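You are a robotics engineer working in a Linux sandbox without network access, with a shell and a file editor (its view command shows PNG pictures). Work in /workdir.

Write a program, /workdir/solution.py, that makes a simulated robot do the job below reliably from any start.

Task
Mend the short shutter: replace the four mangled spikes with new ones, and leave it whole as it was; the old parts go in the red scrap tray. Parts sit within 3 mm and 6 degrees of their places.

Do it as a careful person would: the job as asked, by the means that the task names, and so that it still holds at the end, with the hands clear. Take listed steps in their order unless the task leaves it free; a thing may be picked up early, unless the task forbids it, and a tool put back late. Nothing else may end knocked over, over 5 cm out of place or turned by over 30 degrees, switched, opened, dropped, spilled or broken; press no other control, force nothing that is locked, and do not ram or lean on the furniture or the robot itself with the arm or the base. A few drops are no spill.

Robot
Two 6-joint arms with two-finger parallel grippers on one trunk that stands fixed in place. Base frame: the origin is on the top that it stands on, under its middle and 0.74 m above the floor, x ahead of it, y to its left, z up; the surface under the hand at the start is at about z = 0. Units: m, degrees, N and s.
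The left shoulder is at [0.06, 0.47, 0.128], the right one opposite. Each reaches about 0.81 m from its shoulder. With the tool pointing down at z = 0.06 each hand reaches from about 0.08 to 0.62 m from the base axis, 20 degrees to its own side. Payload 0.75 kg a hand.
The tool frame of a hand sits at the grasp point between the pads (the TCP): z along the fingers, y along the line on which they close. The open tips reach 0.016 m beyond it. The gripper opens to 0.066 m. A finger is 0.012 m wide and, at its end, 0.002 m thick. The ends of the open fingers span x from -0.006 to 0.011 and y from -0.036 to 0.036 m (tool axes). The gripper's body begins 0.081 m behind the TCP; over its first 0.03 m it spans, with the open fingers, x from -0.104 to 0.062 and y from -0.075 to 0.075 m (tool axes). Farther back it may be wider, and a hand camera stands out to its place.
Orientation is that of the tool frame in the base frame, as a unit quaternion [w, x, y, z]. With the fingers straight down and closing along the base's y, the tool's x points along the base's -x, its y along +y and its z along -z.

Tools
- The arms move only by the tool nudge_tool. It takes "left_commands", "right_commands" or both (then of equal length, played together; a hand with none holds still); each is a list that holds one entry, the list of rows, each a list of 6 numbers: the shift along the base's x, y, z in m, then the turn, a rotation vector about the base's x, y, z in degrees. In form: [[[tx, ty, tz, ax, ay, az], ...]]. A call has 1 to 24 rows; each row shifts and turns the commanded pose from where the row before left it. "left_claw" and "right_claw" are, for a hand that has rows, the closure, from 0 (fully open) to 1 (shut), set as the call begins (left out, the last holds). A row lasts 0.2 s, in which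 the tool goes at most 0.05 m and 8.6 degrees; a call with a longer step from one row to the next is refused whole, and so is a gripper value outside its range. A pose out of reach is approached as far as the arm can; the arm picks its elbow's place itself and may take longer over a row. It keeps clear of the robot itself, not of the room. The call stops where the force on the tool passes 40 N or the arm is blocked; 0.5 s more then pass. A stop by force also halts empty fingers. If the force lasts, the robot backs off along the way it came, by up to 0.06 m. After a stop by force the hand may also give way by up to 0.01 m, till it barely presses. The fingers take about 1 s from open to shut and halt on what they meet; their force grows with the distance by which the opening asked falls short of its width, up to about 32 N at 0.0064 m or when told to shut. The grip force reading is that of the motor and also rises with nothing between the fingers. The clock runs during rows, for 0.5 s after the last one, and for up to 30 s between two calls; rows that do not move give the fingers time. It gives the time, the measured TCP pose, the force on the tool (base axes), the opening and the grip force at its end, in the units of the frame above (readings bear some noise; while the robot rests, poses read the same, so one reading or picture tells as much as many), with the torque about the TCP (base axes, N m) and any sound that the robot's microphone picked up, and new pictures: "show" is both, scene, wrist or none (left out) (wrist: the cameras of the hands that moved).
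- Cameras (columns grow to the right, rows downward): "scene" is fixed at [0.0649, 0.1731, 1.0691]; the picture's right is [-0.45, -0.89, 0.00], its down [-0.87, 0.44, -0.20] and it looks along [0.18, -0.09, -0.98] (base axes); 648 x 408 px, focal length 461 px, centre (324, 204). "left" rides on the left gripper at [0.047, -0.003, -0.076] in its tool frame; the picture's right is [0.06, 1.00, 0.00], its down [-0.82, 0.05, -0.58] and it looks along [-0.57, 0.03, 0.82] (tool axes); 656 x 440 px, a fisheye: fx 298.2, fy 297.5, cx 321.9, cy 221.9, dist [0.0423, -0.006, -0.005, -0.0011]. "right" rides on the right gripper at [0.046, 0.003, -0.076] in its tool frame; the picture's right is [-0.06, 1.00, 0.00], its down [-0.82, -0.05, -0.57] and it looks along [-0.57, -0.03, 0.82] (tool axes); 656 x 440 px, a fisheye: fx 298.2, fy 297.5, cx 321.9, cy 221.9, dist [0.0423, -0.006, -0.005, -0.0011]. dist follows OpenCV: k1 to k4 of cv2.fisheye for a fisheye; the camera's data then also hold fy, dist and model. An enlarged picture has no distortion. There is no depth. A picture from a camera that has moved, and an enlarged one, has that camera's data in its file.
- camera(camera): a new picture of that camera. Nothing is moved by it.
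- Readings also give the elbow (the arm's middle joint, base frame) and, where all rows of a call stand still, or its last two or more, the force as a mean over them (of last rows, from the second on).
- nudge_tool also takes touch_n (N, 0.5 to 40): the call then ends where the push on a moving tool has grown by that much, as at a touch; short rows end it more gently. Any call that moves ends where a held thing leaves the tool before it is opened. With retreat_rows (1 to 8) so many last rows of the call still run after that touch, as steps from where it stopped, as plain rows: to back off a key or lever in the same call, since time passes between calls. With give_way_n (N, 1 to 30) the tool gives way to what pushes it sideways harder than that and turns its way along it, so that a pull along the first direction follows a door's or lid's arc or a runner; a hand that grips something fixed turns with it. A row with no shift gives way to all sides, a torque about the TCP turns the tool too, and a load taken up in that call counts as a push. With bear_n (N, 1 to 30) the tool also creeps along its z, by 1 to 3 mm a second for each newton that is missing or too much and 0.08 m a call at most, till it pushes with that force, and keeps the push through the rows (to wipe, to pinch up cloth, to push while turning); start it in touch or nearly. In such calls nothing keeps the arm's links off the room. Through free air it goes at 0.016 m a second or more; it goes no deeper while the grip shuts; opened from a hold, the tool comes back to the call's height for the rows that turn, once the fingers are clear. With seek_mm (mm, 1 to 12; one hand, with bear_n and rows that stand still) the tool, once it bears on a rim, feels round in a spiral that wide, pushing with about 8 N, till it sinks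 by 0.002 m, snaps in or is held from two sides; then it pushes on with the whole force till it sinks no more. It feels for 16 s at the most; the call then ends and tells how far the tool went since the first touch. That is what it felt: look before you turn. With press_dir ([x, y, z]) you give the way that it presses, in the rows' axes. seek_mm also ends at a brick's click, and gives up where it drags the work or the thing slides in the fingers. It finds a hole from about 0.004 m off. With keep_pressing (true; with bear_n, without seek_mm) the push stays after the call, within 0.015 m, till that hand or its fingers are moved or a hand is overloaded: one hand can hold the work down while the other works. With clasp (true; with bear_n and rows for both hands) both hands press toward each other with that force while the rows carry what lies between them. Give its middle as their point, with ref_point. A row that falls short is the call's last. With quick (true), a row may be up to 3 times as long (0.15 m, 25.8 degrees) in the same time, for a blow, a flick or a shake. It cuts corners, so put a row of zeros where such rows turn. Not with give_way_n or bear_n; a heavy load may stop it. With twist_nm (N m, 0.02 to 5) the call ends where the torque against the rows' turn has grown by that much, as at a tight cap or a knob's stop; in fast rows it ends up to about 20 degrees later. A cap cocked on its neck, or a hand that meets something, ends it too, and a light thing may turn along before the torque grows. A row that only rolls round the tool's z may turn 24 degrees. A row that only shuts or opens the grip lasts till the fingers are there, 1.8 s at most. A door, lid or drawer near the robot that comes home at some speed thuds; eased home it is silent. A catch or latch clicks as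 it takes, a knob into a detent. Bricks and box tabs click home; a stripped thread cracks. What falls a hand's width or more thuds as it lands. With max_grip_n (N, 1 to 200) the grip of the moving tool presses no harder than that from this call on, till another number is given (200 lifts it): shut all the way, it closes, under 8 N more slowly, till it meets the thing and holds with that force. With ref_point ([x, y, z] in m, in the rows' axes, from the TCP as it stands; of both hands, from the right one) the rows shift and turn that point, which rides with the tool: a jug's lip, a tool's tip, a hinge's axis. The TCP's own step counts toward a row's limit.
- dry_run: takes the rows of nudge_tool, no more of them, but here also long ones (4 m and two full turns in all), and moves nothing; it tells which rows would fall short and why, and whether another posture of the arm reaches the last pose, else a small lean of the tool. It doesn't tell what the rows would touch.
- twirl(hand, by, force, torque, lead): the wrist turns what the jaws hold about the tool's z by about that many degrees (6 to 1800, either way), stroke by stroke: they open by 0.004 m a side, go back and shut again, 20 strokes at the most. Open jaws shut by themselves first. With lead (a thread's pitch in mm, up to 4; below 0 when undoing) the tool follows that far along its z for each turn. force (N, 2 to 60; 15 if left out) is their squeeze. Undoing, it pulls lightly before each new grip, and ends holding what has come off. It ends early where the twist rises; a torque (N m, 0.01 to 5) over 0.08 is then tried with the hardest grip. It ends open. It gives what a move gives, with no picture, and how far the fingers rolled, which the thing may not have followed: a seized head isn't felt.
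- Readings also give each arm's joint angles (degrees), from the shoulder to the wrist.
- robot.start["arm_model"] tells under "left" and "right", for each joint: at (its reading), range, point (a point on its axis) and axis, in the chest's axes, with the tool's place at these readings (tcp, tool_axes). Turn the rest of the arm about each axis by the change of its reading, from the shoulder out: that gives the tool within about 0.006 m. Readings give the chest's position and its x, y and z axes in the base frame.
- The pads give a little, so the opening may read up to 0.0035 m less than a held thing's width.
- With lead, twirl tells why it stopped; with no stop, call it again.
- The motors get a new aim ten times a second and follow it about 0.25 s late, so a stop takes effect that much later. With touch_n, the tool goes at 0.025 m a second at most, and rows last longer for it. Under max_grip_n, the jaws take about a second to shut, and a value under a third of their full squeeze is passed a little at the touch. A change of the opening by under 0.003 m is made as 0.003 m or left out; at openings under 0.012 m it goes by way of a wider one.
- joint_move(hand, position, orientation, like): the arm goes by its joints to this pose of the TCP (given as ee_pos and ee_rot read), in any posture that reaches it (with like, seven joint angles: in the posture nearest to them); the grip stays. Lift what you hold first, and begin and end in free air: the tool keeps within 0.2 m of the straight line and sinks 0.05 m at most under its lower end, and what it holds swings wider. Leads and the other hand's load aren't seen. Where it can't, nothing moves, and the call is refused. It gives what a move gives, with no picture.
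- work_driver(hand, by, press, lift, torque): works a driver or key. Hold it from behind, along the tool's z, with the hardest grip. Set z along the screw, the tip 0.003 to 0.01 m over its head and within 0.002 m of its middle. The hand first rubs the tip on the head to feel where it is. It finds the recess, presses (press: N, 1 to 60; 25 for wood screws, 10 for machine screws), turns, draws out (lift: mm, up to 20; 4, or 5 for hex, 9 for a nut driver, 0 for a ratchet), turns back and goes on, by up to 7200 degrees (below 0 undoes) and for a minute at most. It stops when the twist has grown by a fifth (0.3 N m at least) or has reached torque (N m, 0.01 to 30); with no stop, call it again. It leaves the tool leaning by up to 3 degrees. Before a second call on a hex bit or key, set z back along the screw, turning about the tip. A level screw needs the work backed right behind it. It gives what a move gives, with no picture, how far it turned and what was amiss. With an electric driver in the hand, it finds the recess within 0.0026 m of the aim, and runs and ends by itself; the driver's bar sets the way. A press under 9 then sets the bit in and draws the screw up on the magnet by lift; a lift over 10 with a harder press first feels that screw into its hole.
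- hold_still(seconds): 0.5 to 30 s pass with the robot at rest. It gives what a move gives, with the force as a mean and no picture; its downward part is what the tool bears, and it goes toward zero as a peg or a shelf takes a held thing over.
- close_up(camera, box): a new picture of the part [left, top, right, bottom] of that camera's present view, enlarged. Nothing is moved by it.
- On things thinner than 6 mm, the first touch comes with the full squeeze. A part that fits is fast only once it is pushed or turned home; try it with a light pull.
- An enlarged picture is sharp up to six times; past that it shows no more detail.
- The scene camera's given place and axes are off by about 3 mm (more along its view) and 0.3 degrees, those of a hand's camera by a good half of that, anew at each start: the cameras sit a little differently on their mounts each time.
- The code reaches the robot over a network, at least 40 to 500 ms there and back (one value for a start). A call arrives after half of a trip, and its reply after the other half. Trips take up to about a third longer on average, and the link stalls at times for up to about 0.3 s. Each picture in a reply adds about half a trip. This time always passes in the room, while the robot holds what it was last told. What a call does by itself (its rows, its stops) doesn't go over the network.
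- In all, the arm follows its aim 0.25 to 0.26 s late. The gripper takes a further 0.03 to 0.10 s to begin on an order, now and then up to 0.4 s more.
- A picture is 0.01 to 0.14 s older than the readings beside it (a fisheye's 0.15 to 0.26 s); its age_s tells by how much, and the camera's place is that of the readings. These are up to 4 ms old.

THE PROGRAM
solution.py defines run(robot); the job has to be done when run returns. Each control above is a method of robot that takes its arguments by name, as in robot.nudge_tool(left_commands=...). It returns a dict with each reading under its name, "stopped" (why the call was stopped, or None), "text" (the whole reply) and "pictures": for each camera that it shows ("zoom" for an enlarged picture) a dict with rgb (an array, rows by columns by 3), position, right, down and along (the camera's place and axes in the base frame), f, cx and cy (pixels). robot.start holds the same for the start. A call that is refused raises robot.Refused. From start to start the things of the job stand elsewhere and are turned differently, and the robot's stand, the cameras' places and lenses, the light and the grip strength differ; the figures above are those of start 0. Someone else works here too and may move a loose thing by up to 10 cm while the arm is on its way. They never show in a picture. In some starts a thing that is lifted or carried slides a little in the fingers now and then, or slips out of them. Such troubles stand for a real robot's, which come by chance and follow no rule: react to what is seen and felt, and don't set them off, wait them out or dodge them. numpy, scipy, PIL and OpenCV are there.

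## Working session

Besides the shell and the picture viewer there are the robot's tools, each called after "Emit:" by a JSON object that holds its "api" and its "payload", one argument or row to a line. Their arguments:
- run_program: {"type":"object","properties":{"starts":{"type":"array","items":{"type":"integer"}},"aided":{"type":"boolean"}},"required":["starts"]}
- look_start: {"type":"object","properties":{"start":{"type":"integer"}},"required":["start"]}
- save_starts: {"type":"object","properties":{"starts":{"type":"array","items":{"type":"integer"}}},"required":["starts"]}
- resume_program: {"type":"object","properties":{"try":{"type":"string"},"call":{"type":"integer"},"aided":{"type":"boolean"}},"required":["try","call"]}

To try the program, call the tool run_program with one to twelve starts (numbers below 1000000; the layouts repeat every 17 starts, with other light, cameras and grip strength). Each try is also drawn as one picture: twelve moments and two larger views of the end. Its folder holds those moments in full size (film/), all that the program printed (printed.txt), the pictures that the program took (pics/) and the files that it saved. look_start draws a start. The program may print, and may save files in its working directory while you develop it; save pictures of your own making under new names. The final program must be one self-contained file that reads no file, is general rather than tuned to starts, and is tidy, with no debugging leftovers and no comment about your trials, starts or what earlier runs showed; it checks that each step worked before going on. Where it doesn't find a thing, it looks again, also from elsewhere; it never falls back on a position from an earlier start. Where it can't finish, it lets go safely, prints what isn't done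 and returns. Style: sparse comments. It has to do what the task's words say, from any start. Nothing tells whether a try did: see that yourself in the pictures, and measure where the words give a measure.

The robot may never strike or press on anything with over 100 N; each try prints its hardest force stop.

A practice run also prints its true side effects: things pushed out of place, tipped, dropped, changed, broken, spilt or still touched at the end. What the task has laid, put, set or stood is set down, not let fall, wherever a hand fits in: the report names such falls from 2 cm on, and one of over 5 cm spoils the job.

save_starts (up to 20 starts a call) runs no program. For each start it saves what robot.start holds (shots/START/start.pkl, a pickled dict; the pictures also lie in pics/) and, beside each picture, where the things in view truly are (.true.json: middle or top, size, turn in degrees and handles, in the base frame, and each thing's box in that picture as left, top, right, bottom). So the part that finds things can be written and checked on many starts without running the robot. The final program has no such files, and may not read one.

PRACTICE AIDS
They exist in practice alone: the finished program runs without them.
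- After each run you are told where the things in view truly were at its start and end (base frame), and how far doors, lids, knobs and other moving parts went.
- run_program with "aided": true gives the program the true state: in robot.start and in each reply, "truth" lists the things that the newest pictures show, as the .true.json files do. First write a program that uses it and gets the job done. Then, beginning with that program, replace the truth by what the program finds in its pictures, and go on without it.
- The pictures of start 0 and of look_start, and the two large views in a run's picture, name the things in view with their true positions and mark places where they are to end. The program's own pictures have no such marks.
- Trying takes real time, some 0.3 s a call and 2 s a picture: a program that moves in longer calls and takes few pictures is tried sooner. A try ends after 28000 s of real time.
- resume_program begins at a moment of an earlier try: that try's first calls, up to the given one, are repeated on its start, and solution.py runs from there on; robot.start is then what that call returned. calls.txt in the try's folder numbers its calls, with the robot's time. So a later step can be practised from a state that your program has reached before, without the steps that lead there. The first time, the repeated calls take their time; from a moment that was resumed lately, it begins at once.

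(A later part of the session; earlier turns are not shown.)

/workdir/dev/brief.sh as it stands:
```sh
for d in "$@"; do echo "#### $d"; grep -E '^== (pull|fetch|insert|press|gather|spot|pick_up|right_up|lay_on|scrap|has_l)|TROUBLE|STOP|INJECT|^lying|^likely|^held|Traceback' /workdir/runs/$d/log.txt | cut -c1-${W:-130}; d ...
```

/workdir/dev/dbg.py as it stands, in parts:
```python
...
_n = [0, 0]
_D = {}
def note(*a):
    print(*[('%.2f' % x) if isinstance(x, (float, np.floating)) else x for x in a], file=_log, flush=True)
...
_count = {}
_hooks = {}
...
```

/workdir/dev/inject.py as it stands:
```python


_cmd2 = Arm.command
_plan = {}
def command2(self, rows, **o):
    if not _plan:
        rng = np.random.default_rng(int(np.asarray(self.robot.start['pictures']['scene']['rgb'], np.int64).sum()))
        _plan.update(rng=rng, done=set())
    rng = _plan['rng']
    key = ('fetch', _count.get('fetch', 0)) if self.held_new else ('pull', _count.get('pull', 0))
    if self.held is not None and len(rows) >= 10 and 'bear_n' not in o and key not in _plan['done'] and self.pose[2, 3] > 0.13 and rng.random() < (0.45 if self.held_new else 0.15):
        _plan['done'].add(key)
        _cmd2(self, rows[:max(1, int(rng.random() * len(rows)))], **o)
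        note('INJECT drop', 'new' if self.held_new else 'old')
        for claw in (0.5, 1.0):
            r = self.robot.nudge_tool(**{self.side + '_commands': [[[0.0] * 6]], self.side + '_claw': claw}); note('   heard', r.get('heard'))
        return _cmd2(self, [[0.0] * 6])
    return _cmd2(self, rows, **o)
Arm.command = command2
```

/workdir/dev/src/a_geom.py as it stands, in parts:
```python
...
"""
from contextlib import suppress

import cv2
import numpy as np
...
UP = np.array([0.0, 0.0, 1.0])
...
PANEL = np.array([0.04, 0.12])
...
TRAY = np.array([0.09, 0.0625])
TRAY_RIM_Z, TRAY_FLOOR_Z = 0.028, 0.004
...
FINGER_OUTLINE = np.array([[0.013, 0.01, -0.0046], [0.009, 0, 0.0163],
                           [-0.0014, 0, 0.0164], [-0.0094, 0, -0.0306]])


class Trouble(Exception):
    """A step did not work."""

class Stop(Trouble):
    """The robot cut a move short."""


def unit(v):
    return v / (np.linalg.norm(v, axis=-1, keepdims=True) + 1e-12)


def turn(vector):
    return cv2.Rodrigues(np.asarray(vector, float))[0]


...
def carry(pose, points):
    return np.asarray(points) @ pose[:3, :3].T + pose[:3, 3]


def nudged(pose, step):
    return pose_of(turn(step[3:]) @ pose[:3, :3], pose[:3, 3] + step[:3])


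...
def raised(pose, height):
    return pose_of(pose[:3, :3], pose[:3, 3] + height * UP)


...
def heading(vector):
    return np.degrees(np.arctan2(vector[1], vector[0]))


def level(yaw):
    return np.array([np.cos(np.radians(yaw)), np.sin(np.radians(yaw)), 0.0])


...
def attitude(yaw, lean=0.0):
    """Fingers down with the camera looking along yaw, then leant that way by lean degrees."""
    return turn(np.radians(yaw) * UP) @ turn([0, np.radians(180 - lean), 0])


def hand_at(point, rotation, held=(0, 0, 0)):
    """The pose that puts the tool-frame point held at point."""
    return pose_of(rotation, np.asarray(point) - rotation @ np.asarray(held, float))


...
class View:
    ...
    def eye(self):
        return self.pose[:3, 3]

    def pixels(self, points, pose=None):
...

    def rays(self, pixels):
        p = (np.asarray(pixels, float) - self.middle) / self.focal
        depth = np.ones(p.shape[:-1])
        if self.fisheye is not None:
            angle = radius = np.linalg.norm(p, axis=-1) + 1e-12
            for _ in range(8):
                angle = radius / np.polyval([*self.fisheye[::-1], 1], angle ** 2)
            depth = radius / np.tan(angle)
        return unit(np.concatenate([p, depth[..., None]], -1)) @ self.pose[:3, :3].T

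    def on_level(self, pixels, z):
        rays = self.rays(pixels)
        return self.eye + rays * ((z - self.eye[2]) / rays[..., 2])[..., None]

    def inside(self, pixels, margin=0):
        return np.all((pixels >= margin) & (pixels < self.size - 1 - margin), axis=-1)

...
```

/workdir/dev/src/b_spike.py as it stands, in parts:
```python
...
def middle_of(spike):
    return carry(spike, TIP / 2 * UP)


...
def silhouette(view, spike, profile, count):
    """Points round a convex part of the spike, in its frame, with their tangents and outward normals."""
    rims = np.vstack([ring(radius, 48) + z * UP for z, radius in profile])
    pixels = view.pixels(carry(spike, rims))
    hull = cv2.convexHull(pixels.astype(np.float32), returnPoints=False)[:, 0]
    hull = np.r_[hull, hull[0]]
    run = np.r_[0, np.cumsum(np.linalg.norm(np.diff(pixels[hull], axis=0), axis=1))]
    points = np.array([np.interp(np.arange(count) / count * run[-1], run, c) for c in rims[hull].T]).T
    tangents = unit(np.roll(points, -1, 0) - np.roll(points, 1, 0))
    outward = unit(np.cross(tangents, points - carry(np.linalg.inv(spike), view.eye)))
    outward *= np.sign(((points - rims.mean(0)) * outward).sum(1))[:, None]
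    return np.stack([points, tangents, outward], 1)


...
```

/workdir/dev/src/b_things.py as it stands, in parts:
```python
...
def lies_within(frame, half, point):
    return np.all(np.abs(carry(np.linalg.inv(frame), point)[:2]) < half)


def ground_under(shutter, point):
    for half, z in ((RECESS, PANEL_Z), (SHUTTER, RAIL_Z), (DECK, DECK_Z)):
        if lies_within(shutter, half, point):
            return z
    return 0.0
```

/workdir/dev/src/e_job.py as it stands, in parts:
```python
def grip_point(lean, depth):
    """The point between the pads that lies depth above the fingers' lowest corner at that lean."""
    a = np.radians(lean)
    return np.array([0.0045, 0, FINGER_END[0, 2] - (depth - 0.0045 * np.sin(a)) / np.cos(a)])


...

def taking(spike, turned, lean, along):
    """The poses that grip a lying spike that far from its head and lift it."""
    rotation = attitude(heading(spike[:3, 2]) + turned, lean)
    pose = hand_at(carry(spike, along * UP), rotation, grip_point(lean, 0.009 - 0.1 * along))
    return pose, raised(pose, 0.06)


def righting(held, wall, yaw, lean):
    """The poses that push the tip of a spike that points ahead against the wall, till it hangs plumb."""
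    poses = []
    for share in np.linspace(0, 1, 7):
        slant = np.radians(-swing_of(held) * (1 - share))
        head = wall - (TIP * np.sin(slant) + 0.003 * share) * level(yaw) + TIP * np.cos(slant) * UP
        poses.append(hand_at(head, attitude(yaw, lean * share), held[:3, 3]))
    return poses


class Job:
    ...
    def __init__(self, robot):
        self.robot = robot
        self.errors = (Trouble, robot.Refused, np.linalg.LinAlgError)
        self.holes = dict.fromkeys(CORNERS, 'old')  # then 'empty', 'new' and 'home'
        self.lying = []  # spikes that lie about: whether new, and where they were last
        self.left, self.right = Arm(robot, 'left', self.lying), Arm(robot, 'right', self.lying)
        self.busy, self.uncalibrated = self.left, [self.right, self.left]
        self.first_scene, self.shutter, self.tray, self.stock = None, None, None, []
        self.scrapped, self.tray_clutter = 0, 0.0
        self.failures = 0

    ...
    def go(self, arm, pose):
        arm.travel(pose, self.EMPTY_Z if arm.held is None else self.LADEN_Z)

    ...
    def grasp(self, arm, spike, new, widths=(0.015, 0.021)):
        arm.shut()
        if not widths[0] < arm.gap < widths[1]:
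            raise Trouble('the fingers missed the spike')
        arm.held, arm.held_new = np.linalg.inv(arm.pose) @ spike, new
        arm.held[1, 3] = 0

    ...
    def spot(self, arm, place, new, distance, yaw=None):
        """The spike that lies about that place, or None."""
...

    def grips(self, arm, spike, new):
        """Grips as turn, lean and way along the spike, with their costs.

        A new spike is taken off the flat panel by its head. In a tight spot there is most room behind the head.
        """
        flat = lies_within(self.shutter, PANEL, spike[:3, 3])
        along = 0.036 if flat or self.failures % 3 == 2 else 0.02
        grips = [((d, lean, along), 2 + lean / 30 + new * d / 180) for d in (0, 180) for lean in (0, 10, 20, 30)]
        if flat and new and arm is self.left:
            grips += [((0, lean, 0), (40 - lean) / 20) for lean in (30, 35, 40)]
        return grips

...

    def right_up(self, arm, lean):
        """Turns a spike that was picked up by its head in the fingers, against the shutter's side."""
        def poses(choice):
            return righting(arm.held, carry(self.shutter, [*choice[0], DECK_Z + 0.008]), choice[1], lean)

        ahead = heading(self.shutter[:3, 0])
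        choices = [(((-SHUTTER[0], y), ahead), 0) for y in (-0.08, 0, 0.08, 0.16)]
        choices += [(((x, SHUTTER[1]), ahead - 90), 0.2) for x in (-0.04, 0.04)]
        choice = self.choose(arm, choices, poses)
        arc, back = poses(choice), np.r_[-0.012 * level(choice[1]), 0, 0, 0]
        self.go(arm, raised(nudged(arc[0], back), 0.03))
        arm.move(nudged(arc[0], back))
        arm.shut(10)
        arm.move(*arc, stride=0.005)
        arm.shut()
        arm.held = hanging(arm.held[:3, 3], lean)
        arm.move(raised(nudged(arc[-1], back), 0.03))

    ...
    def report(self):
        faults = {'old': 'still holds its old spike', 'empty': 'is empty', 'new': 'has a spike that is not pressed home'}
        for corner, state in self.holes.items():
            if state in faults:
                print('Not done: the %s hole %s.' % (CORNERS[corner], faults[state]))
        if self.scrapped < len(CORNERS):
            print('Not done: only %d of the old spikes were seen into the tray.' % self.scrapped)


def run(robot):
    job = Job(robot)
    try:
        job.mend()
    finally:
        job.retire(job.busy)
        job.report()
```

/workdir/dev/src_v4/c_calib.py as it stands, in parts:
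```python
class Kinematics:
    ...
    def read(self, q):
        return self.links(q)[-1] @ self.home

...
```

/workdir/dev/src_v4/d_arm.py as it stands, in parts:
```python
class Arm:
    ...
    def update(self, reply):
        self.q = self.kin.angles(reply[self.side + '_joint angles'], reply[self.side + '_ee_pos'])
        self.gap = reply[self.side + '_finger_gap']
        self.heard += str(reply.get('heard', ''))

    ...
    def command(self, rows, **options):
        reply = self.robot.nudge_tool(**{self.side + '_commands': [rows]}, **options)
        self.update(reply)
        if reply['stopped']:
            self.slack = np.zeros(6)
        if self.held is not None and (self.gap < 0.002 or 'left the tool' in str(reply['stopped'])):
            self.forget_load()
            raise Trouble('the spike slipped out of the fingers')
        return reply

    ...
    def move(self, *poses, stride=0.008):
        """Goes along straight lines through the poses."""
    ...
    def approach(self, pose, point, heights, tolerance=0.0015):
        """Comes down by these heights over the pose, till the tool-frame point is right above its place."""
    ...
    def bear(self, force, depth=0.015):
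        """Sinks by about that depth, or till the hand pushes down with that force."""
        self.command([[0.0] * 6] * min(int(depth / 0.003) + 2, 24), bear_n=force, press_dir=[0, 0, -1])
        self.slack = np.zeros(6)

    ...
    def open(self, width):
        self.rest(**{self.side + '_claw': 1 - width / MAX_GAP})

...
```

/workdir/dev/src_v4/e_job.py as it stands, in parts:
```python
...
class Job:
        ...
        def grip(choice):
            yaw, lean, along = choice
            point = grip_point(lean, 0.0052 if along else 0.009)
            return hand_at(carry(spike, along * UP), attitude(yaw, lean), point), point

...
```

```bash
cd /workdir/dev; python3 - <<'EOF'
p='src/a_geom.py'; s=open(p).read()
s=s.replace('''class Stop(Trouble):
    """The robot cut a move short."""
''','''class Stop(Trouble):
    """The robot cut a move short."""


class Slip(Exception):
    """The spike has left the fingers."""
''')
s=s.replace('''                           [-0.0014, 0, 0.0164], [-0.0094, 0, -0.0306]])
''','''                           [-0.0014, 0, 0.0164], [-0.0094, 0, -0.0306]])
FINGER_FLANKS = np.array([[x, side * (0.016 - 0.4 * z), z] for x in (-0.008, 0.015) for side in (-1, 1)
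                          for z in np.arange(-0.08, 0.01, 0.01)])
''')
open(p,'w').write(s)
p='src/d_arm.py'; s=open(p).read()
s=s.replace("raise Trouble('the spike slipped out of the fingers')","raise Slip('the spike slipped out of the fingers')")
open(p,'w').write(s)
p='src/e_job.py'; s=open(p).read()
s=s.replace("self.errors = (Trouble, robot.Refused","self.errors = (Trouble, Slip, robot.Refused")
a=s.index("def taking("); b=s.index("def righting(")
s=s[:a]+'''def taking(spike, along, turned, lean, roll):
    """The poses that grip a lying spike that far from its head and lift it."""
    rotation = turn(np.radians(roll) * spike[:3, 2]) @ attitude(heading(spike[:3, 2]) + turned, lean)
    pose = hand_at(carry(spike, along * UP), rotation, grip_point(lean, 0.009 - 0.1 * along))
    return pose, raised(pose, 0.06)


'''+s[b:]
a=s.index("    def grips("); b=s.index("    def right_up")
s=s[:a]+'''    def is_clear(self, pose):
        """Whether the fingers clear the shutter, its deck and the tray's rim."""
        for point in carry(pose, FINGER_FLANKS):
            on_rim = self.tray is not None and (lies_within(self.tray, TRAY + 0.004, point)
                                                and not lies_within(self.tray, TRAY - 0.008, point))
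            if point[2] < (TRAY_RIM_Z if on_rim else ground_under(self.shutter, point)):
                return False
        return True

    def grips(self, arm, spike, new):
        """The grips that suit a lying spike, with their costs; off the flat panel, a new one goes by its head."""
        flat = lies_within(self.shutter, PANEL, spike[:3, 3])
        best = 0.036 if flat else (0.02, 0.02, 0.036, 0.055)[self.failures % 4]
        grips = [((along, turned, lean, roll), 2 + abs(along - best) / 0.01 + lean / 30 + abs(roll) / 10)
                 for along, turned, lean, roll in product((0.02, 0.036, 0.055), (0, 180), (0, 10, 20, 30), (0, -20, 20))]
        if flat and new and arm is self.left:
            grips += [((0, 0, lean, 0), (40 - lean) / 20) for lean in (30, 35, 40)]
        return [(grip, cost) for grip, cost in grips if self.is_clear(taking(spike, *grip)[0])]

    def pick_up(self, arm, spike, new, grip):
        along, turned = grip[:2]
        spike = self.spot(arm, middle_of(spike), new, 0.19, heading(spike[:3, 2]) + turned - self.swerve)
        if spike is None:
            raise Trouble('the lying spike is no longer in sight')
        pose, above = taking(spike, *grip)
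        point = carry(np.linalg.inv(pose) @ spike, along * UP)
        if along:
            arm.open(0.026 if lies_within(self.shutter, PANEL, spike[:3, 3]) else 0.012)
        self.go(arm, raised(pose, max(0.04, 0.11 - pose[2, 3])))
        arm.move(raised(pose, 0.03), stride=0.005)
        arm.approach(pose, point, (0.022, 0.014, 0.008), 0.001)
        arm.bear(2, 0.024)
        self.grasp(arm, raised(spike, arm.pose[2, 3] - pose[2, 3]), new, (0.002, 0.012) if along else (0.015, 0.021))
        self.lying.pop()
        arm.move(above)

'''+s[b:]
open(p,'w').write(s)
p='src/a_geom.py'; s=open(p).read()
s=s.replace("from contextlib import suppress\n","from contextlib import suppress\nfrom itertools import product\n")
open(p,'w').write(s)
EOF
sed -i 's/(0.45 if self.held_new else 0.15)/(0.5 if self.held_new else 0.06)/' inject.py
sh build.sh inject.py
```

```text
(no output)
```

Emit:
{"api": "run_program", "payload": {
  "starts": [60,63,64],
  "aided": true
}}

```text
start 60: the program ran to its end; ended at 625 s after 343 calls; force stops 0; side effects: none; picture: runs/025_start60/film.png
truly, at the start (base frame, m): short shutter middle [0.348, 0.1, 0.067], turned -90.0 degrees; blue spike middle [0.353, 0.447, 0.045], turned -107.0 degrees; blue spike middle [0.401, 0.433, 0.045], turned -107.0 degrees; blue spike middle [0.451, 0.418, 0.045], turned -107.0 degrees; blue spike middle [0.503, 0.402, 0.045], turned -107.0 degrees; mangled spike middle [0.258, 0.24, 0.046], turned -90.0 degrees; mangled spike middle [0.438, 0.24, 0.046], turned -90.0 degrees; mangled spike middle [0.258, -0.04, 0.046], turned -90.0 degrees; mangled spike middle [0.438, -0.04, 0.046], turned -90.0 degrees; spike tray top [0.281, -0.229, 0.004], turned -84.0 degrees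; tank cover middle [0.433, -0.425, 0.02], turned -90.0 degrees; thumb nut middle [0.288, -0.452, 0.008], turned -90.0 degrees; thumb nut middle [0.288, -0.51, 0.008], turned -90.0 degrees; thumb nut middle [0.288, -0.394, 0.008], turned -90.0 degrees; paint tank middle [0.328, -0.645, 0.071], turned -90.0 degrees; thumb nut middle [0.288, -0.336, 0.008], turned -90.0 degrees
truly, at the end (base frame, m): short shutter middle [0.348, 0.1, 0.067], turned -90.0 degrees; blue spike middle [0.438, 0.24, 0.046], turned -138.0 degrees; blue spike middle [0.258, 0.24, 0.046], turned 136.0 degrees; blue spike middle [0.438, -0.04, 0.046], turned -176.0 degrees; blue spike middle [0.258, -0.04, 0.046], turned -179.0 degrees; mangled spike middle [0.287, -0.263, 0.011], turned -107.0 degrees; mangled spike middle [0.279, -0.196, 0.011], turned 98.0 degrees; mangled spike middle [0.282, -0.245, 0.011], turned -100.0 degrees; mangled spike middle [0.283, -0.223, 0.011], turned -90.0 degrees; spike tray top [0.283, -0.229, 0.004], turned -84.0 degrees; thumb nut middle [0.288, -0.51, 0.008], turned -90.0 degrees; paint tank middle [0.328, -0.645, 0.071], turned -90.0 degrees; thumb nut middle [0.288, -0.452, 0.008], turned -90.0 degrees; thumb nut middle [0.288, -0.394, 0.008], turned -90.0 degrees; flat brown box inner wall middle [0.303, 0.546, 0.002], turned to -0.0 degrees (shut 90.0, open 0.0); flat brown box wall top middle [0.303, 0.575, 0.002], turned to -0.0 degrees (shut 90.0, open 0.0)
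truly, parts that move: flat brown box inner wall turns from 90 (shut) to 0 (open) degrees: -0 at the start, -0 to -0 on the way, -0 at the end; flat brown box wall top turns from 90 (shut) to 0 (open) degrees: -0 at the start, -0 to -0 on the way, -0 at the end; flat brown box front wall turns from 90 (shut) to 0 (open) degrees: -0 at the start, -0 to -0 on the way, -0 at the end; flat brown box left front ear turns from 90 (shut) to 0 (open) degrees: -0 at the start, -0 to -0 on the way, -0 at the end; flat brown box right front ear turns from 90 (shut) to 0 (open) degrees: -0 at the start, -0 to -0 on the way, -0 at the end

start 63: the program ran to its end; ended at 855 s after 481 calls; force stops 0; side effects: none; picture: runs/025_start63/film.png
truly, at the start (base frame, m): short shutter middle [0.348, 0.05, 0.067], turned -90.0 degrees; blue spike middle [0.165, 0.312, 0.045], turned -85.0 degrees; blue spike middle [0.214, 0.317, 0.045], turned -85.0 degrees; blue spike middle [0.266, 0.322, 0.045], turned -85.0 degrees; blue spike middle [0.32, 0.327, 0.045], turned -85.0 degrees; mangled spike middle [0.258, 0.19, 0.046], turned -90.0 degrees; mangled spike middle [0.438, 0.19, 0.046], turned -90.0 degrees; mangled spike middle [0.258, -0.09, 0.046], turned -90.0 degrees; mangled spike middle [0.438, -0.09, 0.046], turned -90.0 degrees; spike tray top [0.46, -0.245, 0.004], turned -87.0 degrees; drilled block middle [0.241, 0.32, 0.02], turned -85.0 degrees; red scrap tray middle [0.46, -0.245, 0.014], turned -87.0 degrees; leaflet middle [0.62, 0.064, 0.133], turned -93.0 degrees; flat brown box inner wall middle [0.303, 0.496, 0.002], turned to -0.0 degrees (shut 90.0, open 0.0); flat brown box wall top middle [0.303, 0.525, 0.002], turned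 to -0.0 degrees (shut 90.0, open 0.0); thumb nut middle [0.288, -0.386, 0.008], turned -90.0 degrees
truly, at the end (base frame, m): short shutter middle [0.349, 0.051, 0.067], turned -90.0 degrees; blue spike middle [0.167, 0.312, 0.045], turned -85.0 degrees; blue spike middle [0.258, 0.19, 0.047], turned -49.0 degrees; blue spike middle [0.258, -0.09, 0.046], turned -126.0 degrees; blue spike middle [0.438, -0.09, 0.046], turned -162.0 degrees; mangled spike middle [0.466, -0.273, 0.011], turned 56.0 degrees; mangled spike middle [0.347, 0.055, 0.114], turned 124.0 degrees; mangled spike middle [0.462, -0.24, 0.011], turned -113.0 degrees; mangled spike middle [0.465, -0.244, 0.019], turned -123.0 degrees; spike tray top [0.461, -0.245, 0.004], turned -87.0 degrees; flat brown box inner wall middle [0.303, 0.496, 0.002], turned to -0.0 degrees (shut 90.0, open 0.0); flat brown box wall top middle [0.303, 0.525, 0.002], turned to -0.0 degrees (shut 90.0, open 0.0); flat brown box front wall middle [0.303, 0.555, 0.002], turned to -0.0 degrees (shut 90.0, open 0.0); thumb nut middle [0.288, -0.502, 0.008], turned -90.0 degrees; thumb nut middle [0.288, -0.56, 0.008], turned -90.0 degrees; thumb nut middle [0.288, -0.444, 0.008], turned -90.0 degrees
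truly, parts that move: flat brown box inner wall turns from 90 (shut) to 0 (open) degrees: -0 at the start, -0 to -0 on the way, -0 at the end; flat brown box wall top turns from 90 (shut) to 0 (open) degrees: -0 at the start, -0 to -0 on the way, -0 at the end; flat brown box front wall turns from 90 (shut) to 0 (open) degrees: -0 at the start, -0 to -0 on the way, -0 at the end; flat brown box left front ear turns from 90 (shut) to 0 (open) degrees: -0 at the start, -0 to -0 on the way, -0 at the end; flat brown box right front ear turns from 90 (shut) to 0 (open) degrees: -0 at the start, -0 to -0 on the way, -0 at the end
Giving up: the fingers missed the spike
Not done: the near left hole has a spike that is not pressed home.
Not done: the far left hole is empty.
Not done: only 3 of the old spikes were seen into the tray.

start 64: the program ran to its end; ended at 619 s after 372 calls; force stops 0; side effects: none; picture: runs/025_start64/film.png
truly, at the start (base frame, m): short shutter middle [0.348, 0.05, 0.067], turned -90.0 degrees; blue spike middle [0.262, 0.356, 0.045], turned -65.0 degrees; blue spike middle [0.307, 0.376, 0.045], turned -65.0 degrees; blue spike middle [0.354, 0.398, 0.045], turned -65.0 degrees; blue spike middle [0.404, 0.421, 0.045], turned -65.0 degrees; mangled spike middle [0.258, 0.19, 0.046], turned -90.0 degrees; mangled spike middle [0.438, 0.19, 0.046], turned -90.0 degrees; mangled spike middle [0.258, -0.09, 0.046], turned -90.0 degrees; mangled spike middle [0.438, -0.09, 0.046], turned -90.0 degrees; spike tray top [0.382, -0.274, 0.004], turned -80.0 degrees; tank cover middle [0.433, -0.475, 0.02], turned -90.0 degrees; thumb nut middle [0.288, -0.444, 0.008], turned -90.0 degrees; thumb nut middle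 [0.288, -0.502, 0.008], turned -90.0 degrees; thumb nut middle [0.288, -0.386, 0.008], turned -90.0 degrees; thumb nut middle [0.288, -0.56, 0.008], turned -90.0 degrees; paint tank middle [0.328, -0.695, 0.071], turned -90.0 degrees
truly, at the end (base frame, m): short shutter middle [0.348, 0.05, 0.067], turned -90.0 degrees; blue spike middle [0.337, 0.279, 0.007], turned -95.0 degrees; blue spike middle [0.309, 0.371, 0.045], turned -50.0 degrees; blue spike middle [0.258, -0.09, 0.047], turned 68.0 degrees; mangled spike middle [0.258, 0.19, 0.046], turned -90.0 degrees; mangled spike middle [0.438, 0.19, 0.046], turned -90.0 degrees; mangled spike middle [0.385, -0.271, 0.011], turned -107.0 degrees; mangled spike middle [0.378, -0.276, 0.018], turned -112.0 degrees; spike tray top [0.382, -0.274, 0.004], turned -80.0 degrees; flat brown box inner wall middle [0.303, 0.496, 0.002], turned to -0.0 degrees (shut 90.0, open 0.0); flat brown box wall top middle [0.303, 0.525, 0.002], turned to -0.0 degrees (shut 90.0, open 0.0); flat brown box front wall middle [0.303, 0.555, 0.002], turned to -0.0 degrees (shut 90.0, open 0.0); drilled block middle [0.332, 0.384, 0.02], turned -63.0 degrees; thumb nut middle [0.288, -0.502, 0.008], turned -90.0 degrees; thumb nut middle [0.288, -0.56, 0.008], turned -90.0 degrees; thumb nut middle [0.288, -0.444, 0.008], turned -90.0 degrees
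truly, parts that move: flat brown box inner wall turns from 90 (shut) to 0 (open) degrees: -0 at the start, -0 to -0 on the way, -0 at the end; flat brown box wall top turns from 90 (shut) to 0 (open) degrees: -0 at the start, -0 to -0 on the way, -0 at the end; flat brown box front wall turns from 90 (shut) to 0 (open) degrees: -0 at the start, -0 to -0 on the way, -0 at the end; flat brown box left front ear turns from 90 (shut) to 0 (open) degrees: -0 at the start, -0 to -0 on the way, -0 at the end; flat brown box right front ear turns from 90 (shut) to 0 (open) degrees: -0 at the start, -0 to -0 on the way, -0 at the end; flat brown box right side turns from 90 (shut) to 0 (open) degrees: -0 at the start, -0 to -0 on the way, -0 at the end
Giving up: a spike lies out of reach
Not done: the near right hole has a spike that is not pressed home.
Not done: the far right hole is empty.
Not done: the near left hole still holds its old spike.
Not done: the far left hole still holds its old spike.
Not done: only 2 of the old spikes were seen into the tray.
```

```bash
cd /workdir/dev; sed -i 's/|^lying|/|^lying.*-> \\[|/' brief.sh; sh brief.sh 025_start60 025_start63 025_start64 | grep -v -E '^== (press|pull|scrap|spot)' | uniq | cut -c1-110
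```

```text
#### 025_start60
== fetch 1 left 25
== insert 1 left (-1, -1)
held [3.3  0.11 5.09] [26.91 28.17  0.52] 0.97 0.78
== fetch 2 left 37
== insert 2 left (1, -1)
held [3.49 0.26 4.43] [35.33 38.24 -5.3 ] 0.94 0.69
== lay_on_panel 1 left
== gather 1
lying [354.94  38.38  78.  ] 82.00 -> [356.74  87.11  82.5 ] -92.11
== pick_up 1 right False (0.036, 180, 20, 0)
lying [354.29  40.8   78.  ] 86.00 -> [356.1   88.29  82.5 ] -92.19
== fetch 3 left 22
== insert 3 left (-1, 1)
INJECT drop new
TROUBLE insert Slip the spike slipped out of the fingers
== gather 2
lying [324.22 349.99   5.  ] -38.00 -> [277.63 381.32   9.5 ] -33.91
== pick_up 2 left True (0.02, 0, 0, 0)
lying [321.81 351.35   5.  ] -34.00 -> [277.59 380.57   9.5 ] -33.46
== lay_on_panel 2 left
== gather 3
lying [351.94  29.88  78.  ] 86.00 -> [351.68  83.53  82.5 ] -89.72
== pick_up 3 left True (0, 0, 40, 0)
lying [352.37  28.67  78.  ] -90.00 -> [352.37  86.17  82.5 ] -90.00
== right_up 1 left 22
== insert 4 left (-1, 1)
held [4.63 0.34 8.45] [20.46 22.   -0.09] 1.00 0.79
== lay_on_panel 3 left
== gather 4
lying [355.94  34.38  78.  ] -90.00 -> [356.44  87.88  82.5 ] -90.54
== pick_up 4 right False (0.036, 180, 20, 0)
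lying [355.07  34.02  78.  ] -86.00 -> [355.79  88.21  82.5 ] -90.76
== fetch 4 left 25
== insert 5 left (1, 1)
held [3.72 0.38 4.75] [26.57 27.68 -2.97] 0.98 0.79
#### 025_start63
== fetch 1 left 28
== insert 1 left (-1, -1)
held [2.66 0.36 4.89] [31.35 31.1  -1.53] 0.98 0.80
== insert 2 right (1, -1)
held [ 3.37  0.12 10.08] [24.98 24.2   0.  ] 1.00 0.74
== fetch 2 left 28
== insert 3 left (-1, -1)
INJECT drop new
TROUBLE insert Slip the spike slipped out of the fingers
== gather 1
lying [264.94 143.25  78.  ] -42.00 -> [296.49 115.52  82.5 ] 138.68
== pick_up 1 left True (0.02, 180, 0, 0)
lying [263.49 144.95  78.  ] -46.00 -> [294.8  115.41  82.5 ] 136.66
== lay_on_panel 1 left
== gather 2
lying [344.53  11.5   78.  ] 74.00 -> [358.31  63.2   82.5 ] -104.93
== pick_up 2 left True (0, 0, 40, 0)
lying [342.67   9.17  78.  ] 78.00 -> [357.67  65.28  82.5 ] -104.96
== right_up 1 left 28
== insert 4 left (-1, -1)
held [ 4.71  0.23 10.86] [25.09 28.    0.08] 1.00 0.72
== lay_on_panel 2 left
INJECT drop old
TROUBLE lay Slip the spike slipped out of the fingers
== gather 3
== has_landed 1 [0.31 0.1  0.19] False
likely [272. 192.] [178. 168.] [266. -68.] [308. 280.] [180. 244.] [234. 298.] [444. -70.] [352. 342.] [278. 3
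lying [184.5 141.   78. ] -90.00 -> [189.5  77.   82.5] 94.47
lying [181.  153.5  61. ] -86.00 -> [172.84 198.54  65.5 ] -79.73
lying [170.5 198.    5. ] -86.00 -> [170.92 242.14   9.5 ] -90.55
== pick_up 3 right False (0.036, 180, 30, 0)
lying [171.05 191.84   5.  ] -86.00 -> [170.38 244.42   9.5 ] -89.27
== fetch 3 left 19
== insert 5 left (-1, 1)
held [2.94 0.28 3.42] [21.45 22.07  1.51] 0.99 0.79
== lay_on_panel 3 left
INJECT drop old
TROUBLE lay Slip the spike slipped out of the fingers
== gather 4
lying [351.88 100.53  78.  ] -90.00 -> [347.38  54.03  82.5 ] 84.47
== pick_up 4 right False (0.036, 0, 30, 0)
lying [351.67  93.16  78.  ] 82.00 -> [344.34  51.78  82.5 ] 79.95
TROUBLE pick_up Trouble the fingers missed the spike
== gather 5
lying [395.67  79.66  61.  ] 22.00 -> [355.44  61.79  65.5 ] 23.95
== has_landed 2 [0.35 0.09 0.08] False
likely [356.  86.] [276. 196.] [440. 192.] [272. -70.] [332. 278.] [444. -70.] [256. 276.] [180. 270.] [294. 3
lying [387.5  80.5  78. ] 30.00 -> [344.38  56.18  82.5 ] 29.42
== pick_up 5 right False (0.036, 0, 30, 0)
lying [360.65  65.51  78.  ] 34.00 -> [415.1   99.22  82.5 ] -148.24
TROUBLE pick_up Trouble the right arm cannot reach there
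== gather 6
lying [347.15  55.51  78.  ] 70.00 -> [364.37  95.53  82.5 ] -113.29
== pick_up 6 right False (0.036, 180, 20, 0)
lying [370.84 106.44  78.  ] 62.00 -> [346.96  55.14  82.5 ] 65.04
TROUBLE pick_up Trouble the right arm cannot reach there
== gather 7
lying [350.84  95.44  78.  ] -90.00 -> [348.34  53.44  82.5 ] 86.59
== pick_up 7 right False (0.036, 0, 30, 0)
lying [351.67  95.65  78.  ] 86.00 -> [348.24  53.78  82.5 ] 85.32
TROUBLE pick_up Trouble the fingers missed the spike
== gather 8
== has_landed 3 [0.35 0.09 0.08] False
likely [356.  86.] [274. 194.] [438. 192.] [272. -70.] [330. 278.] [444. -70.] [254. 276.] [178. 268.] [356. 3
lying [279.5 331.5  78. ] -66.00 -> [302.98 286.13  82.5 ] 117.37
lying [427.  190.5  78. ] 26.00 -> [475.03 208.36  82.5 ] -159.60
== pick_up 8 left False (0.02, 180, 0, 0)
TROUBLE pick_up Trouble the lying spike is no longer in sight
== gather 9
== has_landed 4 [0.44 0.19 0.08] False
likely [438. 194.] [380.  86.] [350. 288.] [282. 204.] [274. 280.] [352. 364.] [456. 268.] [276. 356.] [198. 2
lying [371.5 107.5  78. ] 66.00 -> [348.37  54.31  82.5 ] 66.49
== pick_up 9 right False (0.036, 0, 30, 0)
lying [364.07  90.42  78.  ] 66.00 -> [346.08  52.46  82.5 ] 64.64
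TROUBLE pick_up Trouble the fingers missed the spike
#### 025_start64
== fetch 1 left 28
== insert 1 left (-1, -1)
INJECT drop new
TROUBLE insert Slip the spike slipped out of the fingers
== gather 1
lying [374.42 344.59  78.  ] -82.00 -> [360.7  406.28  82.5 ] -77.46
lying [402.42 336.59   5.  ] -86.00 -> [406.48 285.75   9.5 ] 94.56
== pick_up 1 left True (0.02, 180, 0, 0)
lying [402.85 334.47   5.  ] -86.00 -> [406.87 284.13   9.5 ] 94.57
== lay_on_panel 1 left
== gather 2
lying [346.77   6.5   78.  ] 78.00 -> [356.78  56.    82.5 ] -101.43
== pick_up 2 left True (0, 0, 40, 0)
lying [344.98   5.44  78.  ] 82.00 -> [356.52  58.85  82.5 ] -102.20
== right_up 1 left 28
== insert 2 left (-1, -1)
held [4.78 0.31 7.25] [26.71 28.    0.09] 0.99 0.72
== fetch 2 left 40
== insert 3 left (1, -1)
INJECT drop new
TROUBLE insert Slip the spike slipped out of the fingers
== gather 3
== has_landed 1 [0.42 0.12 0.19] True
likely [454. -64.] [414. 210.] [284. -66.] [368. 380.] [434. 418.] [282. 382.] [ 456. -208.] [338. 212.] [466.
== fetch 3 left 40
== insert 4 left (1, -1)
INJECT drop new
TROUBLE insert Slip the spike slipped out of the fingers
== gather 4
== has_landed 2 [0.31 0.38 0.17] True
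== fetch 4 left 40
== insert 5 left (1, -1)
INJECT drop new
TROUBLE insert Slip the spike slipped out of the fingers
== gather 5
lying [329.26 280.44   5.  ] 2.00 -> [381.78 280.78   9.5 ] -179.64
TROUBLE gather Trouble a spike lies out of reach
== gather 6
lying [327.43 280.53   5.  ] -2.00 -> [381.45 280.14   9.5 ] 179.59
TROUBLE gather Trouble a spike lies out of reach
== gather 7
lying [335.08 279.92   5.  ] 2.00 -> [381.09 280.53   9.5 ] -179.25
TROUBLE gather Trouble a spike lies out of reach
== gather 8
lying [328.28 280.01   5.  ] 2.00 -> [380.8  280.34   9.5 ] -179.64
TROUBLE gather Trouble a spike lies out of reach
== gather 9
lying [326.95 280.59   5.  ] -2.00 -> [380.97 280.21   9.5 ] 179.59
TROUBLE gather Trouble a spike lies out of reach
== gather 10
lying [333.11 279.99   5.  ] -2.00 -> [381.16 280.81   9.5 ] -179.02
TROUBLE gather Trouble a spike lies out of reach
```

```bash
cd /workdir/dev; awk '/== gather 3/,/== fetch 3/' ../runs/025_start64/log.txt | grep -E 'truth|== spot' | cut -c1-260 | head -14; grep -n -A3 'INJECT' ../runs/025_start64/log.txt | grep heard
```

```text
== spot 5 left [0.42 0.12 0.19] True 0.23
    truth [('b', [0.454, 0.01, 0.007], 85, -140.0), ('b', [0.258, -0.09, 0.047], 0, 68.0), ('m', [0.385, -0.271, 0.011], 85, -107.0), ('m', [0.378, -0.276, 0.018], 72, -112.0)]
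== spot 6 left [ 0.45 -0.06  0.04] True 0.23
    truth [('b', [0.258, -0.09, 0.047], 0, 68.0), ('m', [0.385, -0.271, 0.011], 85, -107.0), ('m', [0.378, -0.276, 0.018], 72, -112.0)]
== spot 7 left [0.41 0.21 0.04] True 0.23
    truth [('b', [0.258, -0.09, 0.047], 0, 68.0), ('m', [0.385, -0.271, 0.011], 85, -107.0), ('m', [0.378, -0.276, 0.018], 72, -112.0)]
== spot 8 left [ 0.28 -0.07  0.04] True 0.23
    truth [('b', [0.258, -0.09, 0.047], 0, 68.0), ('m', [0.385, -0.271, 0.011], 85, -107.0), ('m', [0.378, -0.276, 0.018], 72, -112.0)]
== spot 9 left [0.37 0.38 0.04] True 0.23
    truth [('b', [0.258, -0.09, 0.047], 0, 68.0), ('m', [0.385, -0.271, 0.011], 85, -107.0), ('m', [0.378, -0.276, 0.018], 72, -112.0)]
== spot 10 left [0.43 0.42 0.04] True 0.23
    truth [('b', [0.258, -0.09, 0.047], 0, 68.0), ('m', [0.385, -0.271, 0.011], 85, -107.0), ('m', [0.378, -0.276, 0.018], 72, -112.0)]
== spot 11 left [0.28 0.38 0.04] True 0.23
    truth [('b', [0.258, -0.09, 0.047], 0, 68.0), ('m', [0.385, -0.271, 0.011], 85, -107.0), ('m', [0.378, -0.276, 0.018], 72, -112.0)]
93-   heard thud
94-   heard None
257-   heard None
258-   heard None
542-   heard None
543-   heard None
579-   heard None
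580-   heard None
```

```bash
cd /workdir/dev; cat src/b_shutter.py; cat src/*.py > /tmp/all.py; python3 - <<'EOF'
import ast,re,collections
s=open('/tmp/all.py').read(); t=ast.parse(s)
names=collections.Counter(re.findall(r'[A-Za-z_]\w*',s))
print('once:',[n.name for n in ast.walk(t) if isinstance(n,(ast.FunctionDef,ast.ClassDef)) and names[n.name]<2])
print('const once:',[n.id for n in ast.walk(t) if isinstance(n,ast.Name) and isinstance(n.ctx,ast.Store) and names[n.id]<2])
top={n.name for n in t.body if isinstance(n,ast.FunctionDef)}
for f in ast.walk(t):
    if isinstance(f,ast.FunctionDef):
        st={n.id for n in ast.walk(f) if isinstance(n,ast.Name) and isinstance(n.ctx,ast.Store)}|{a.arg for a in f.args.args}
        ld={n.id for n in ast.walk(f) if isinstance(n,ast.Name) and isinstance(n.ctx,ast.Load)}
        if st-ld-{'_','self'}: print('unused in',f.name,st-ld-{'_','self'})
        if st&top: print('shadow in',f.name,st&top)
for i,l in enumerate(s.split('\n')):
    if len(l)>118: print(i+1,len(l),l.strip()[:60])
print(len(s.split('\n')))
EOF
```

```text
def shutter_outline(eye):
    """Points on the edges that show from eye, with their outward normals and their kinds."""
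    (hx, hy), (ix, iy), (dx, dy) = SHUTTER, RECESS, DECK
    lines = []
    for s in (-1, 1):
        lines += [(0, s, hx, -hy, hy, DECK_Z if s * eye[0] > hx + 0.02 else RAIL_Z, 'outer'),
                  (0, -s, -ix, -iy, iy, RAIL_Z, 'inner'), (1, -s, -iy, -ix, ix, STILE_Z, 'inner'),
                  (0, s, dx, -dy, dy, DECK_Z, 'deck'), (1, s, dy, -dx, dx, DECK_Z, 'deck')]
        if s * eye[1] > hy + 0.02:
            lines.append((1, s, hy, -hx, hx, DECK_Z, 'outer'))
        else:
            lines += [(1, s, hy, -ix, ix, STILE_Z, 'outer'), (1, s, hy, -hx, -ix, RAIL_Z, 'outer'),
                      (1, s, hy, ix, hx, RAIL_Z, 'outer')]
    points, normals, kinds = [], [], []
    for axis, side, offset, low, high, z, kind in lines:
        if kind == 'outer' and -0.003 < side * eye[axis] - offset <= 0.02:
            continue
        for t in np.arange(low + 0.002, high, 0.004):
            points.append([side * offset, t, z] if axis == 0 else [t, side * offset, z])
            normals.append(side * np.eye(3)[axis])
            kinds.append(kind)
    points, normals, kinds = np.array(points), np.array(normals), np.array(kinds)
    crossing = points + (eye - points) * (RAIL_Z + 0.002 - DECK_Z) / max(eye[2] - DECK_Z, 0.03)
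    shown = (kinds != 'deck') | np.any(np.abs(crossing[:, :2]) > SHUTTER + 0.002, axis=1)
    return points[shown], normals[shown], kinds[shown]


def shutter_edges(view, shutter, reach):
    points, normals, kinds = shutter_outline(carry(np.linalg.inv(shutter), view.eye))
    outer, inner = (kinds == 'outer')[:, None], (kinds == 'inner')[:, None]

    def judge(within, beyond, change):
        a, b = blueness(within), blueness(beyond)
        strength = np.where(outer, change[..., 0] - change[..., 2], -change.mean(-1))
        rim = (a > -0.01) & (b < -0.01) & (b < a - 0.04) & (beyond.max(-1) > 80) & (strength > 4)
        recess = (a > 0.02) & (b > 0.02) & (strength > 1.5)
        deck = (a < -0.01) & (b < -0.01) & (within.max(-1) > 130) & (beyond.max(-1) > 65) & (strength > 3)
        return strength, np.where(outer, rim, np.where(inner, recess, deck))

    normals = normals @ shutter[:3, :3].T
    good, found, across = view.edges(carry(shutter, points), np.cross(normals, UP), normals, reach, judge)
    return points[good], found[good], across[good]


def fit_edges(view, poses, spread, reaches):
    """Fits the parameters x of poses(x) = (camera, shutter) to the shutter's edges in view.

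    Gives x, its covariance, and how many edge points and what share of them agree.
    """
    x, kept = np.zeros(len(spread)), view.pose
    for reach in reaches:
        view.pose, shutter = poses(x)
        points, found, across = shutter_edges(view, shutter, reach)

        def misfit(x):
            camera, shutter = poses(x)
            return ((view.pixels(carry(shutter, points), camera) - found) * across).sum(1)

        x, covariance = robust_fit(misfit, x, spread, max(0.5, reach / 5))
    view.pose = kept
    agree = int((np.abs(misfit(x)) < 0.7).sum())
    return x, covariance, agree, agree / max(len(points), 1)


def blue_votes(colour):
    """1 for blue, -1 for any other colour, 0 for the robot's black and the unseen."""
    blue = blueness(colour) > 0.015
    return np.where(blue & (colour.max(-1) > 30), 1.0, np.where(colour.max(-1) > 85, -1.0, 0.0))


def rough_turn(view, shutter):
    """The turn of the camera that best lays the shutter's shape over the blue in view."""
    votes = blue_votes(view.image)
    points, normals, kinds = shutter_outline(carry(np.linalg.inv(shutter), view.eye))
    points, normals = points[kinds == 'outer'][::3], normals[kinds == 'outer'][::3]
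    depths = (-0.02, -0.006, 0.006, 0.016)
    probes = carry(shutter, np.vstack([points + d * normals for d in depths]))
    signs = np.repeat(-np.sign(depths), len(points))

    def score(spin):
        pixels = view.pixels(probes, nudged(view.pose, np.r_[0, 0, 0, spin]))
        x, y = np.clip(pixels.round().astype(int), 0, view.size - 1).T
        return (votes[y, x] * signs * view.inside(pixels)).sum()

    best = np.zeros(3)
    for span, count in ((0.18, 11), (0.03, 5)):
        grid = np.stack(np.meshgrid(*[np.linspace(-span, span, count)] * 3), -1).reshape(-1, 3)
        best = max(best + grid, key=score)
    return best


def best_rectangle(votes, corner, cell, half, border):
    """The pose of the rectangle with the most votes inside it and against it in its border."""
    radius = int(np.hypot(*(half + border)) / cell) + 1
    x, y = np.meshgrid(*[np.arange(-radius, radius + 1) * cell] * 2, indexing='ij')
    best = (-np.inf, None)
    for yaw in np.radians(np.arange(-90, 90, 3)):
        out = np.maximum(np.abs(x * np.cos(yaw) + y * np.sin(yaw)) - half[0],
                         np.abs(y * np.cos(yaw) - x * np.sin(yaw)) - half[1])
        inner, outer = out <= 0, (out > 0) & (out <= border)
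        shape = (inner / inner.sum() - outer / outer.sum()).astype(np.float32) / 2
        score = cv2.filter2D(votes.astype(np.float32), -1, shape, borderType=cv2.BORDER_CONSTANT)
        place = np.unravel_index(score.argmax(), score.shape)
        if score[place] > best[0]:
            best = (score[place], pose_of(turn(yaw * UP), [*(corner + cell * np.array(place)), 0]))
    return best


def find_shutter(view):
    corner, cell = np.array([-0.05, -0.7]), 0.005
    votes = blue_votes(view.plan(corner, (160, 280), cell, RAIL_Z))
    score, guess = best_rectangle(votes, corner, cell, SHUTTER, 0.03)
    if score < 0.45:
        return None
    camera = view.pose

    def poses(x):
        return camera, nudged(guess, np.r_[x[:2], 0, 0, 0, x[2]])

    x, _, agree, _ = fit_edges(view, poses, np.diag([0.01, 0.01, 0.05]) ** 2, (8, 5, 3))
    return poses(x)[1] if agree > 40 else None


def fit_fingers(view, gap):
    """The camera's true place in the tool frame, from the fingers' outline; None if unclear."""
    share = np.linspace(0.15, 0.85, 12)[:, None]
    points, tangents, outward = [], [], []
    for side in (-1, 1):
        corners = (FINGER_OUTLINE + [0, gap / 2, 0]) * [1, side, 1]
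        for a, b, out in zip(corners, corners[1:], ([1, 0, 0], [0, -side, 0], [0, -side, 0])):
            points.append(a + share * (b - a))
            tangents += [unit(b - a)] * len(share)
            outward += [out] * len(share)
    points, tangents, outward = np.vstack(points), np.array(tangents), np.array(outward, float)

    def judge(within, beyond, change):
        strength = change.mean(-1)
        return strength, (within.max(-1) < 85) & (beyond.max(-1) > 1.7 * within.max(-1)) & (strength > 6)

    given, x = view.pose, np.zeros(3)
    for reach in (22, 8, 3):
        view.pose = nudged(given, np.r_[x, 0, 0, 0])
        good, found, across = view.edges(points, tangents, outward, reach, judge)

        def misfit(x):
            return ((view.pixels(points - x, given) - found) * across).sum(1)[good]

        x, _ = robust_fit(misfit, x, np.eye(3) * 0.003 ** 2, max(0.7, reach / 4))
    return nudged(given, np.r_[x, 0, 0, 0]) if (np.abs(misfit(x)) < 1).sum() > 50 else None


once: ['on_level']
const once: []
shadow in rough_turn {'grid'}
shadow in silhouette {'run'}
1314 121 for along, turned, lean, roll in product((0.02, 0.036, 0.055
1547 121 faults = {'old': 'still holds its old spike', 'empty': 'is e
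1562
```

```bash
cd /workdir/dev; python3 - <<'EOF'
def edit(p,*pairs):
    s=open(p).read()
    for a,b in pairs:
        assert s.count(a)==1,(p,a,s.count(a)); s=s.replace(a,b)
    open(p,'w').write(s)
edit('src/a_geom.py',('''    def on_level(self, pixels, z):
        rays = self.rays(pixels)
        return self.eye + rays * ((z - self.eye[2]) / rays[..., 2])[..., None]

''',''))
s=open('src/a_geom.py').read()
a=s.index('    def rays(self'); b=s.index('    def inside(')
open('src/a_geom.py','w').write(s[:a]+s[b:])
edit('src/b_shutter.py',('''    for span, count in ((0.18, 11), (0.03, 5)):
        grid = np.stack(np.meshgrid(*[np.linspace(-span, span, count)] * 3), -1).reshape(-1, 3)
        best = max(best + grid, key=score)
''','''    for span in ((0.18, 0.036), (0.03, 0.015)):
        best = max(best + grid(span, span, span), key=score)
'''))
edit('src/b_spike.py',('''    run = np.r_[0, np.cumsum(np.linalg.norm(np.diff(pixels[hull], axis=0), axis=1))]
    points = np.array([np.interp(np.arange(count) / count * run[-1], run, c) for c in rims[hull].T]).T
''','''    arc = np.r_[0, np.cumsum(np.linalg.norm(np.diff(pixels[hull], axis=0), axis=1))]
    points = np.array([np.interp(np.arange(count) / count * arc[-1], arc, c) for c in rims[hull].T]).T
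'''))
edit('src/e_job.py',('''        grips = [((along, turned, lean, roll), 2 + abs(along - best) / 0.01 + lean / 30 + abs(roll) / 10)
                 for along, turned, lean, roll in product((0.02, 0.036, 0.055), (0, 180), (0, 10, 20, 30), (0, -20, 20))]
''','''        choices = product((0.02, 0.036, 0.055), (0, 180), (0, 10, 20, 30), (0, -15, 15, -28, 28))
        grips = [((along, turned, lean, roll), 2 + abs(along - best) / 0.01 + lean / 30 + abs(roll) / 8)
                 for along, turned, lean, roll in choices]
'''),('''        faults = {'old': 'still holds its old spike', 'empty': 'is empty', 'new': 'has a spike that is not pressed home'}
''','''        faults = {'old': 'still holds its old spike', 'empty': 'is empty', 'new': 'has a loose spike'}
'''),("robot.Refused, np.linalg.LinAlgError)","robot.Refused, np.linalg.LinAlgError, cv2.error)"))
EOF
grep -n 'rays' src/*.py
cat > inject2.py <<'EOF'


def _shift(self):
    a = np.random.default_rng(_n[0]).uniform(0, 360); note('INJECT shift', a); return 0.1 * level(a)
def _tray(self, *a): self.tray = nudged(self.tray, np.r_[_shift(self), 0, 0, 0])
def _stock(self, *a):
    d = _shift(self); self.stock = [h + d for h in self.stock]
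def _lying(self, *a):
    self.lying[-1] = self.lying[-1][0], self.lying[-1][1] + _shift(self)
_hooks.update({('scrap', 1): _tray, ('supply', 1): _stock, ('supply', 3): _stock, ('gather', 1): _lying})
_fl = free_lane
def free_lane(view, tray, yaw):
    if _count['scrap'] == 2:
        _D['job'].tray = nudged(tray, np.r_[0.0, 0.02, 0, 0, 0, 0]) ; tray[0, 3] += 0
        return _fl(view, tray, yaw) + np.array([-0.1 if tray[0, 3] > 0.33 else 0.1, 0, 0])
    return _fl(view, tray, yaw)
_hooks['scrap', 2] = lambda self, *a: _D.update(job=self)
_thg = Job.tray_has_gained
def thg(self):
    r = _thg(self)
    if _count['scrap'] == 2 and not _D.get('once'):
        _D['once'] = 1; self.tray = nudged(self.tray, np.r_[0.0, 0.02, 0, 0, 0, 0]); note('INJECT tray seems moved; gained', r)
    return r
Job.tray_has_gained = thg
EOF
sh build.sh inject2.py
```

```text
(no output)
```

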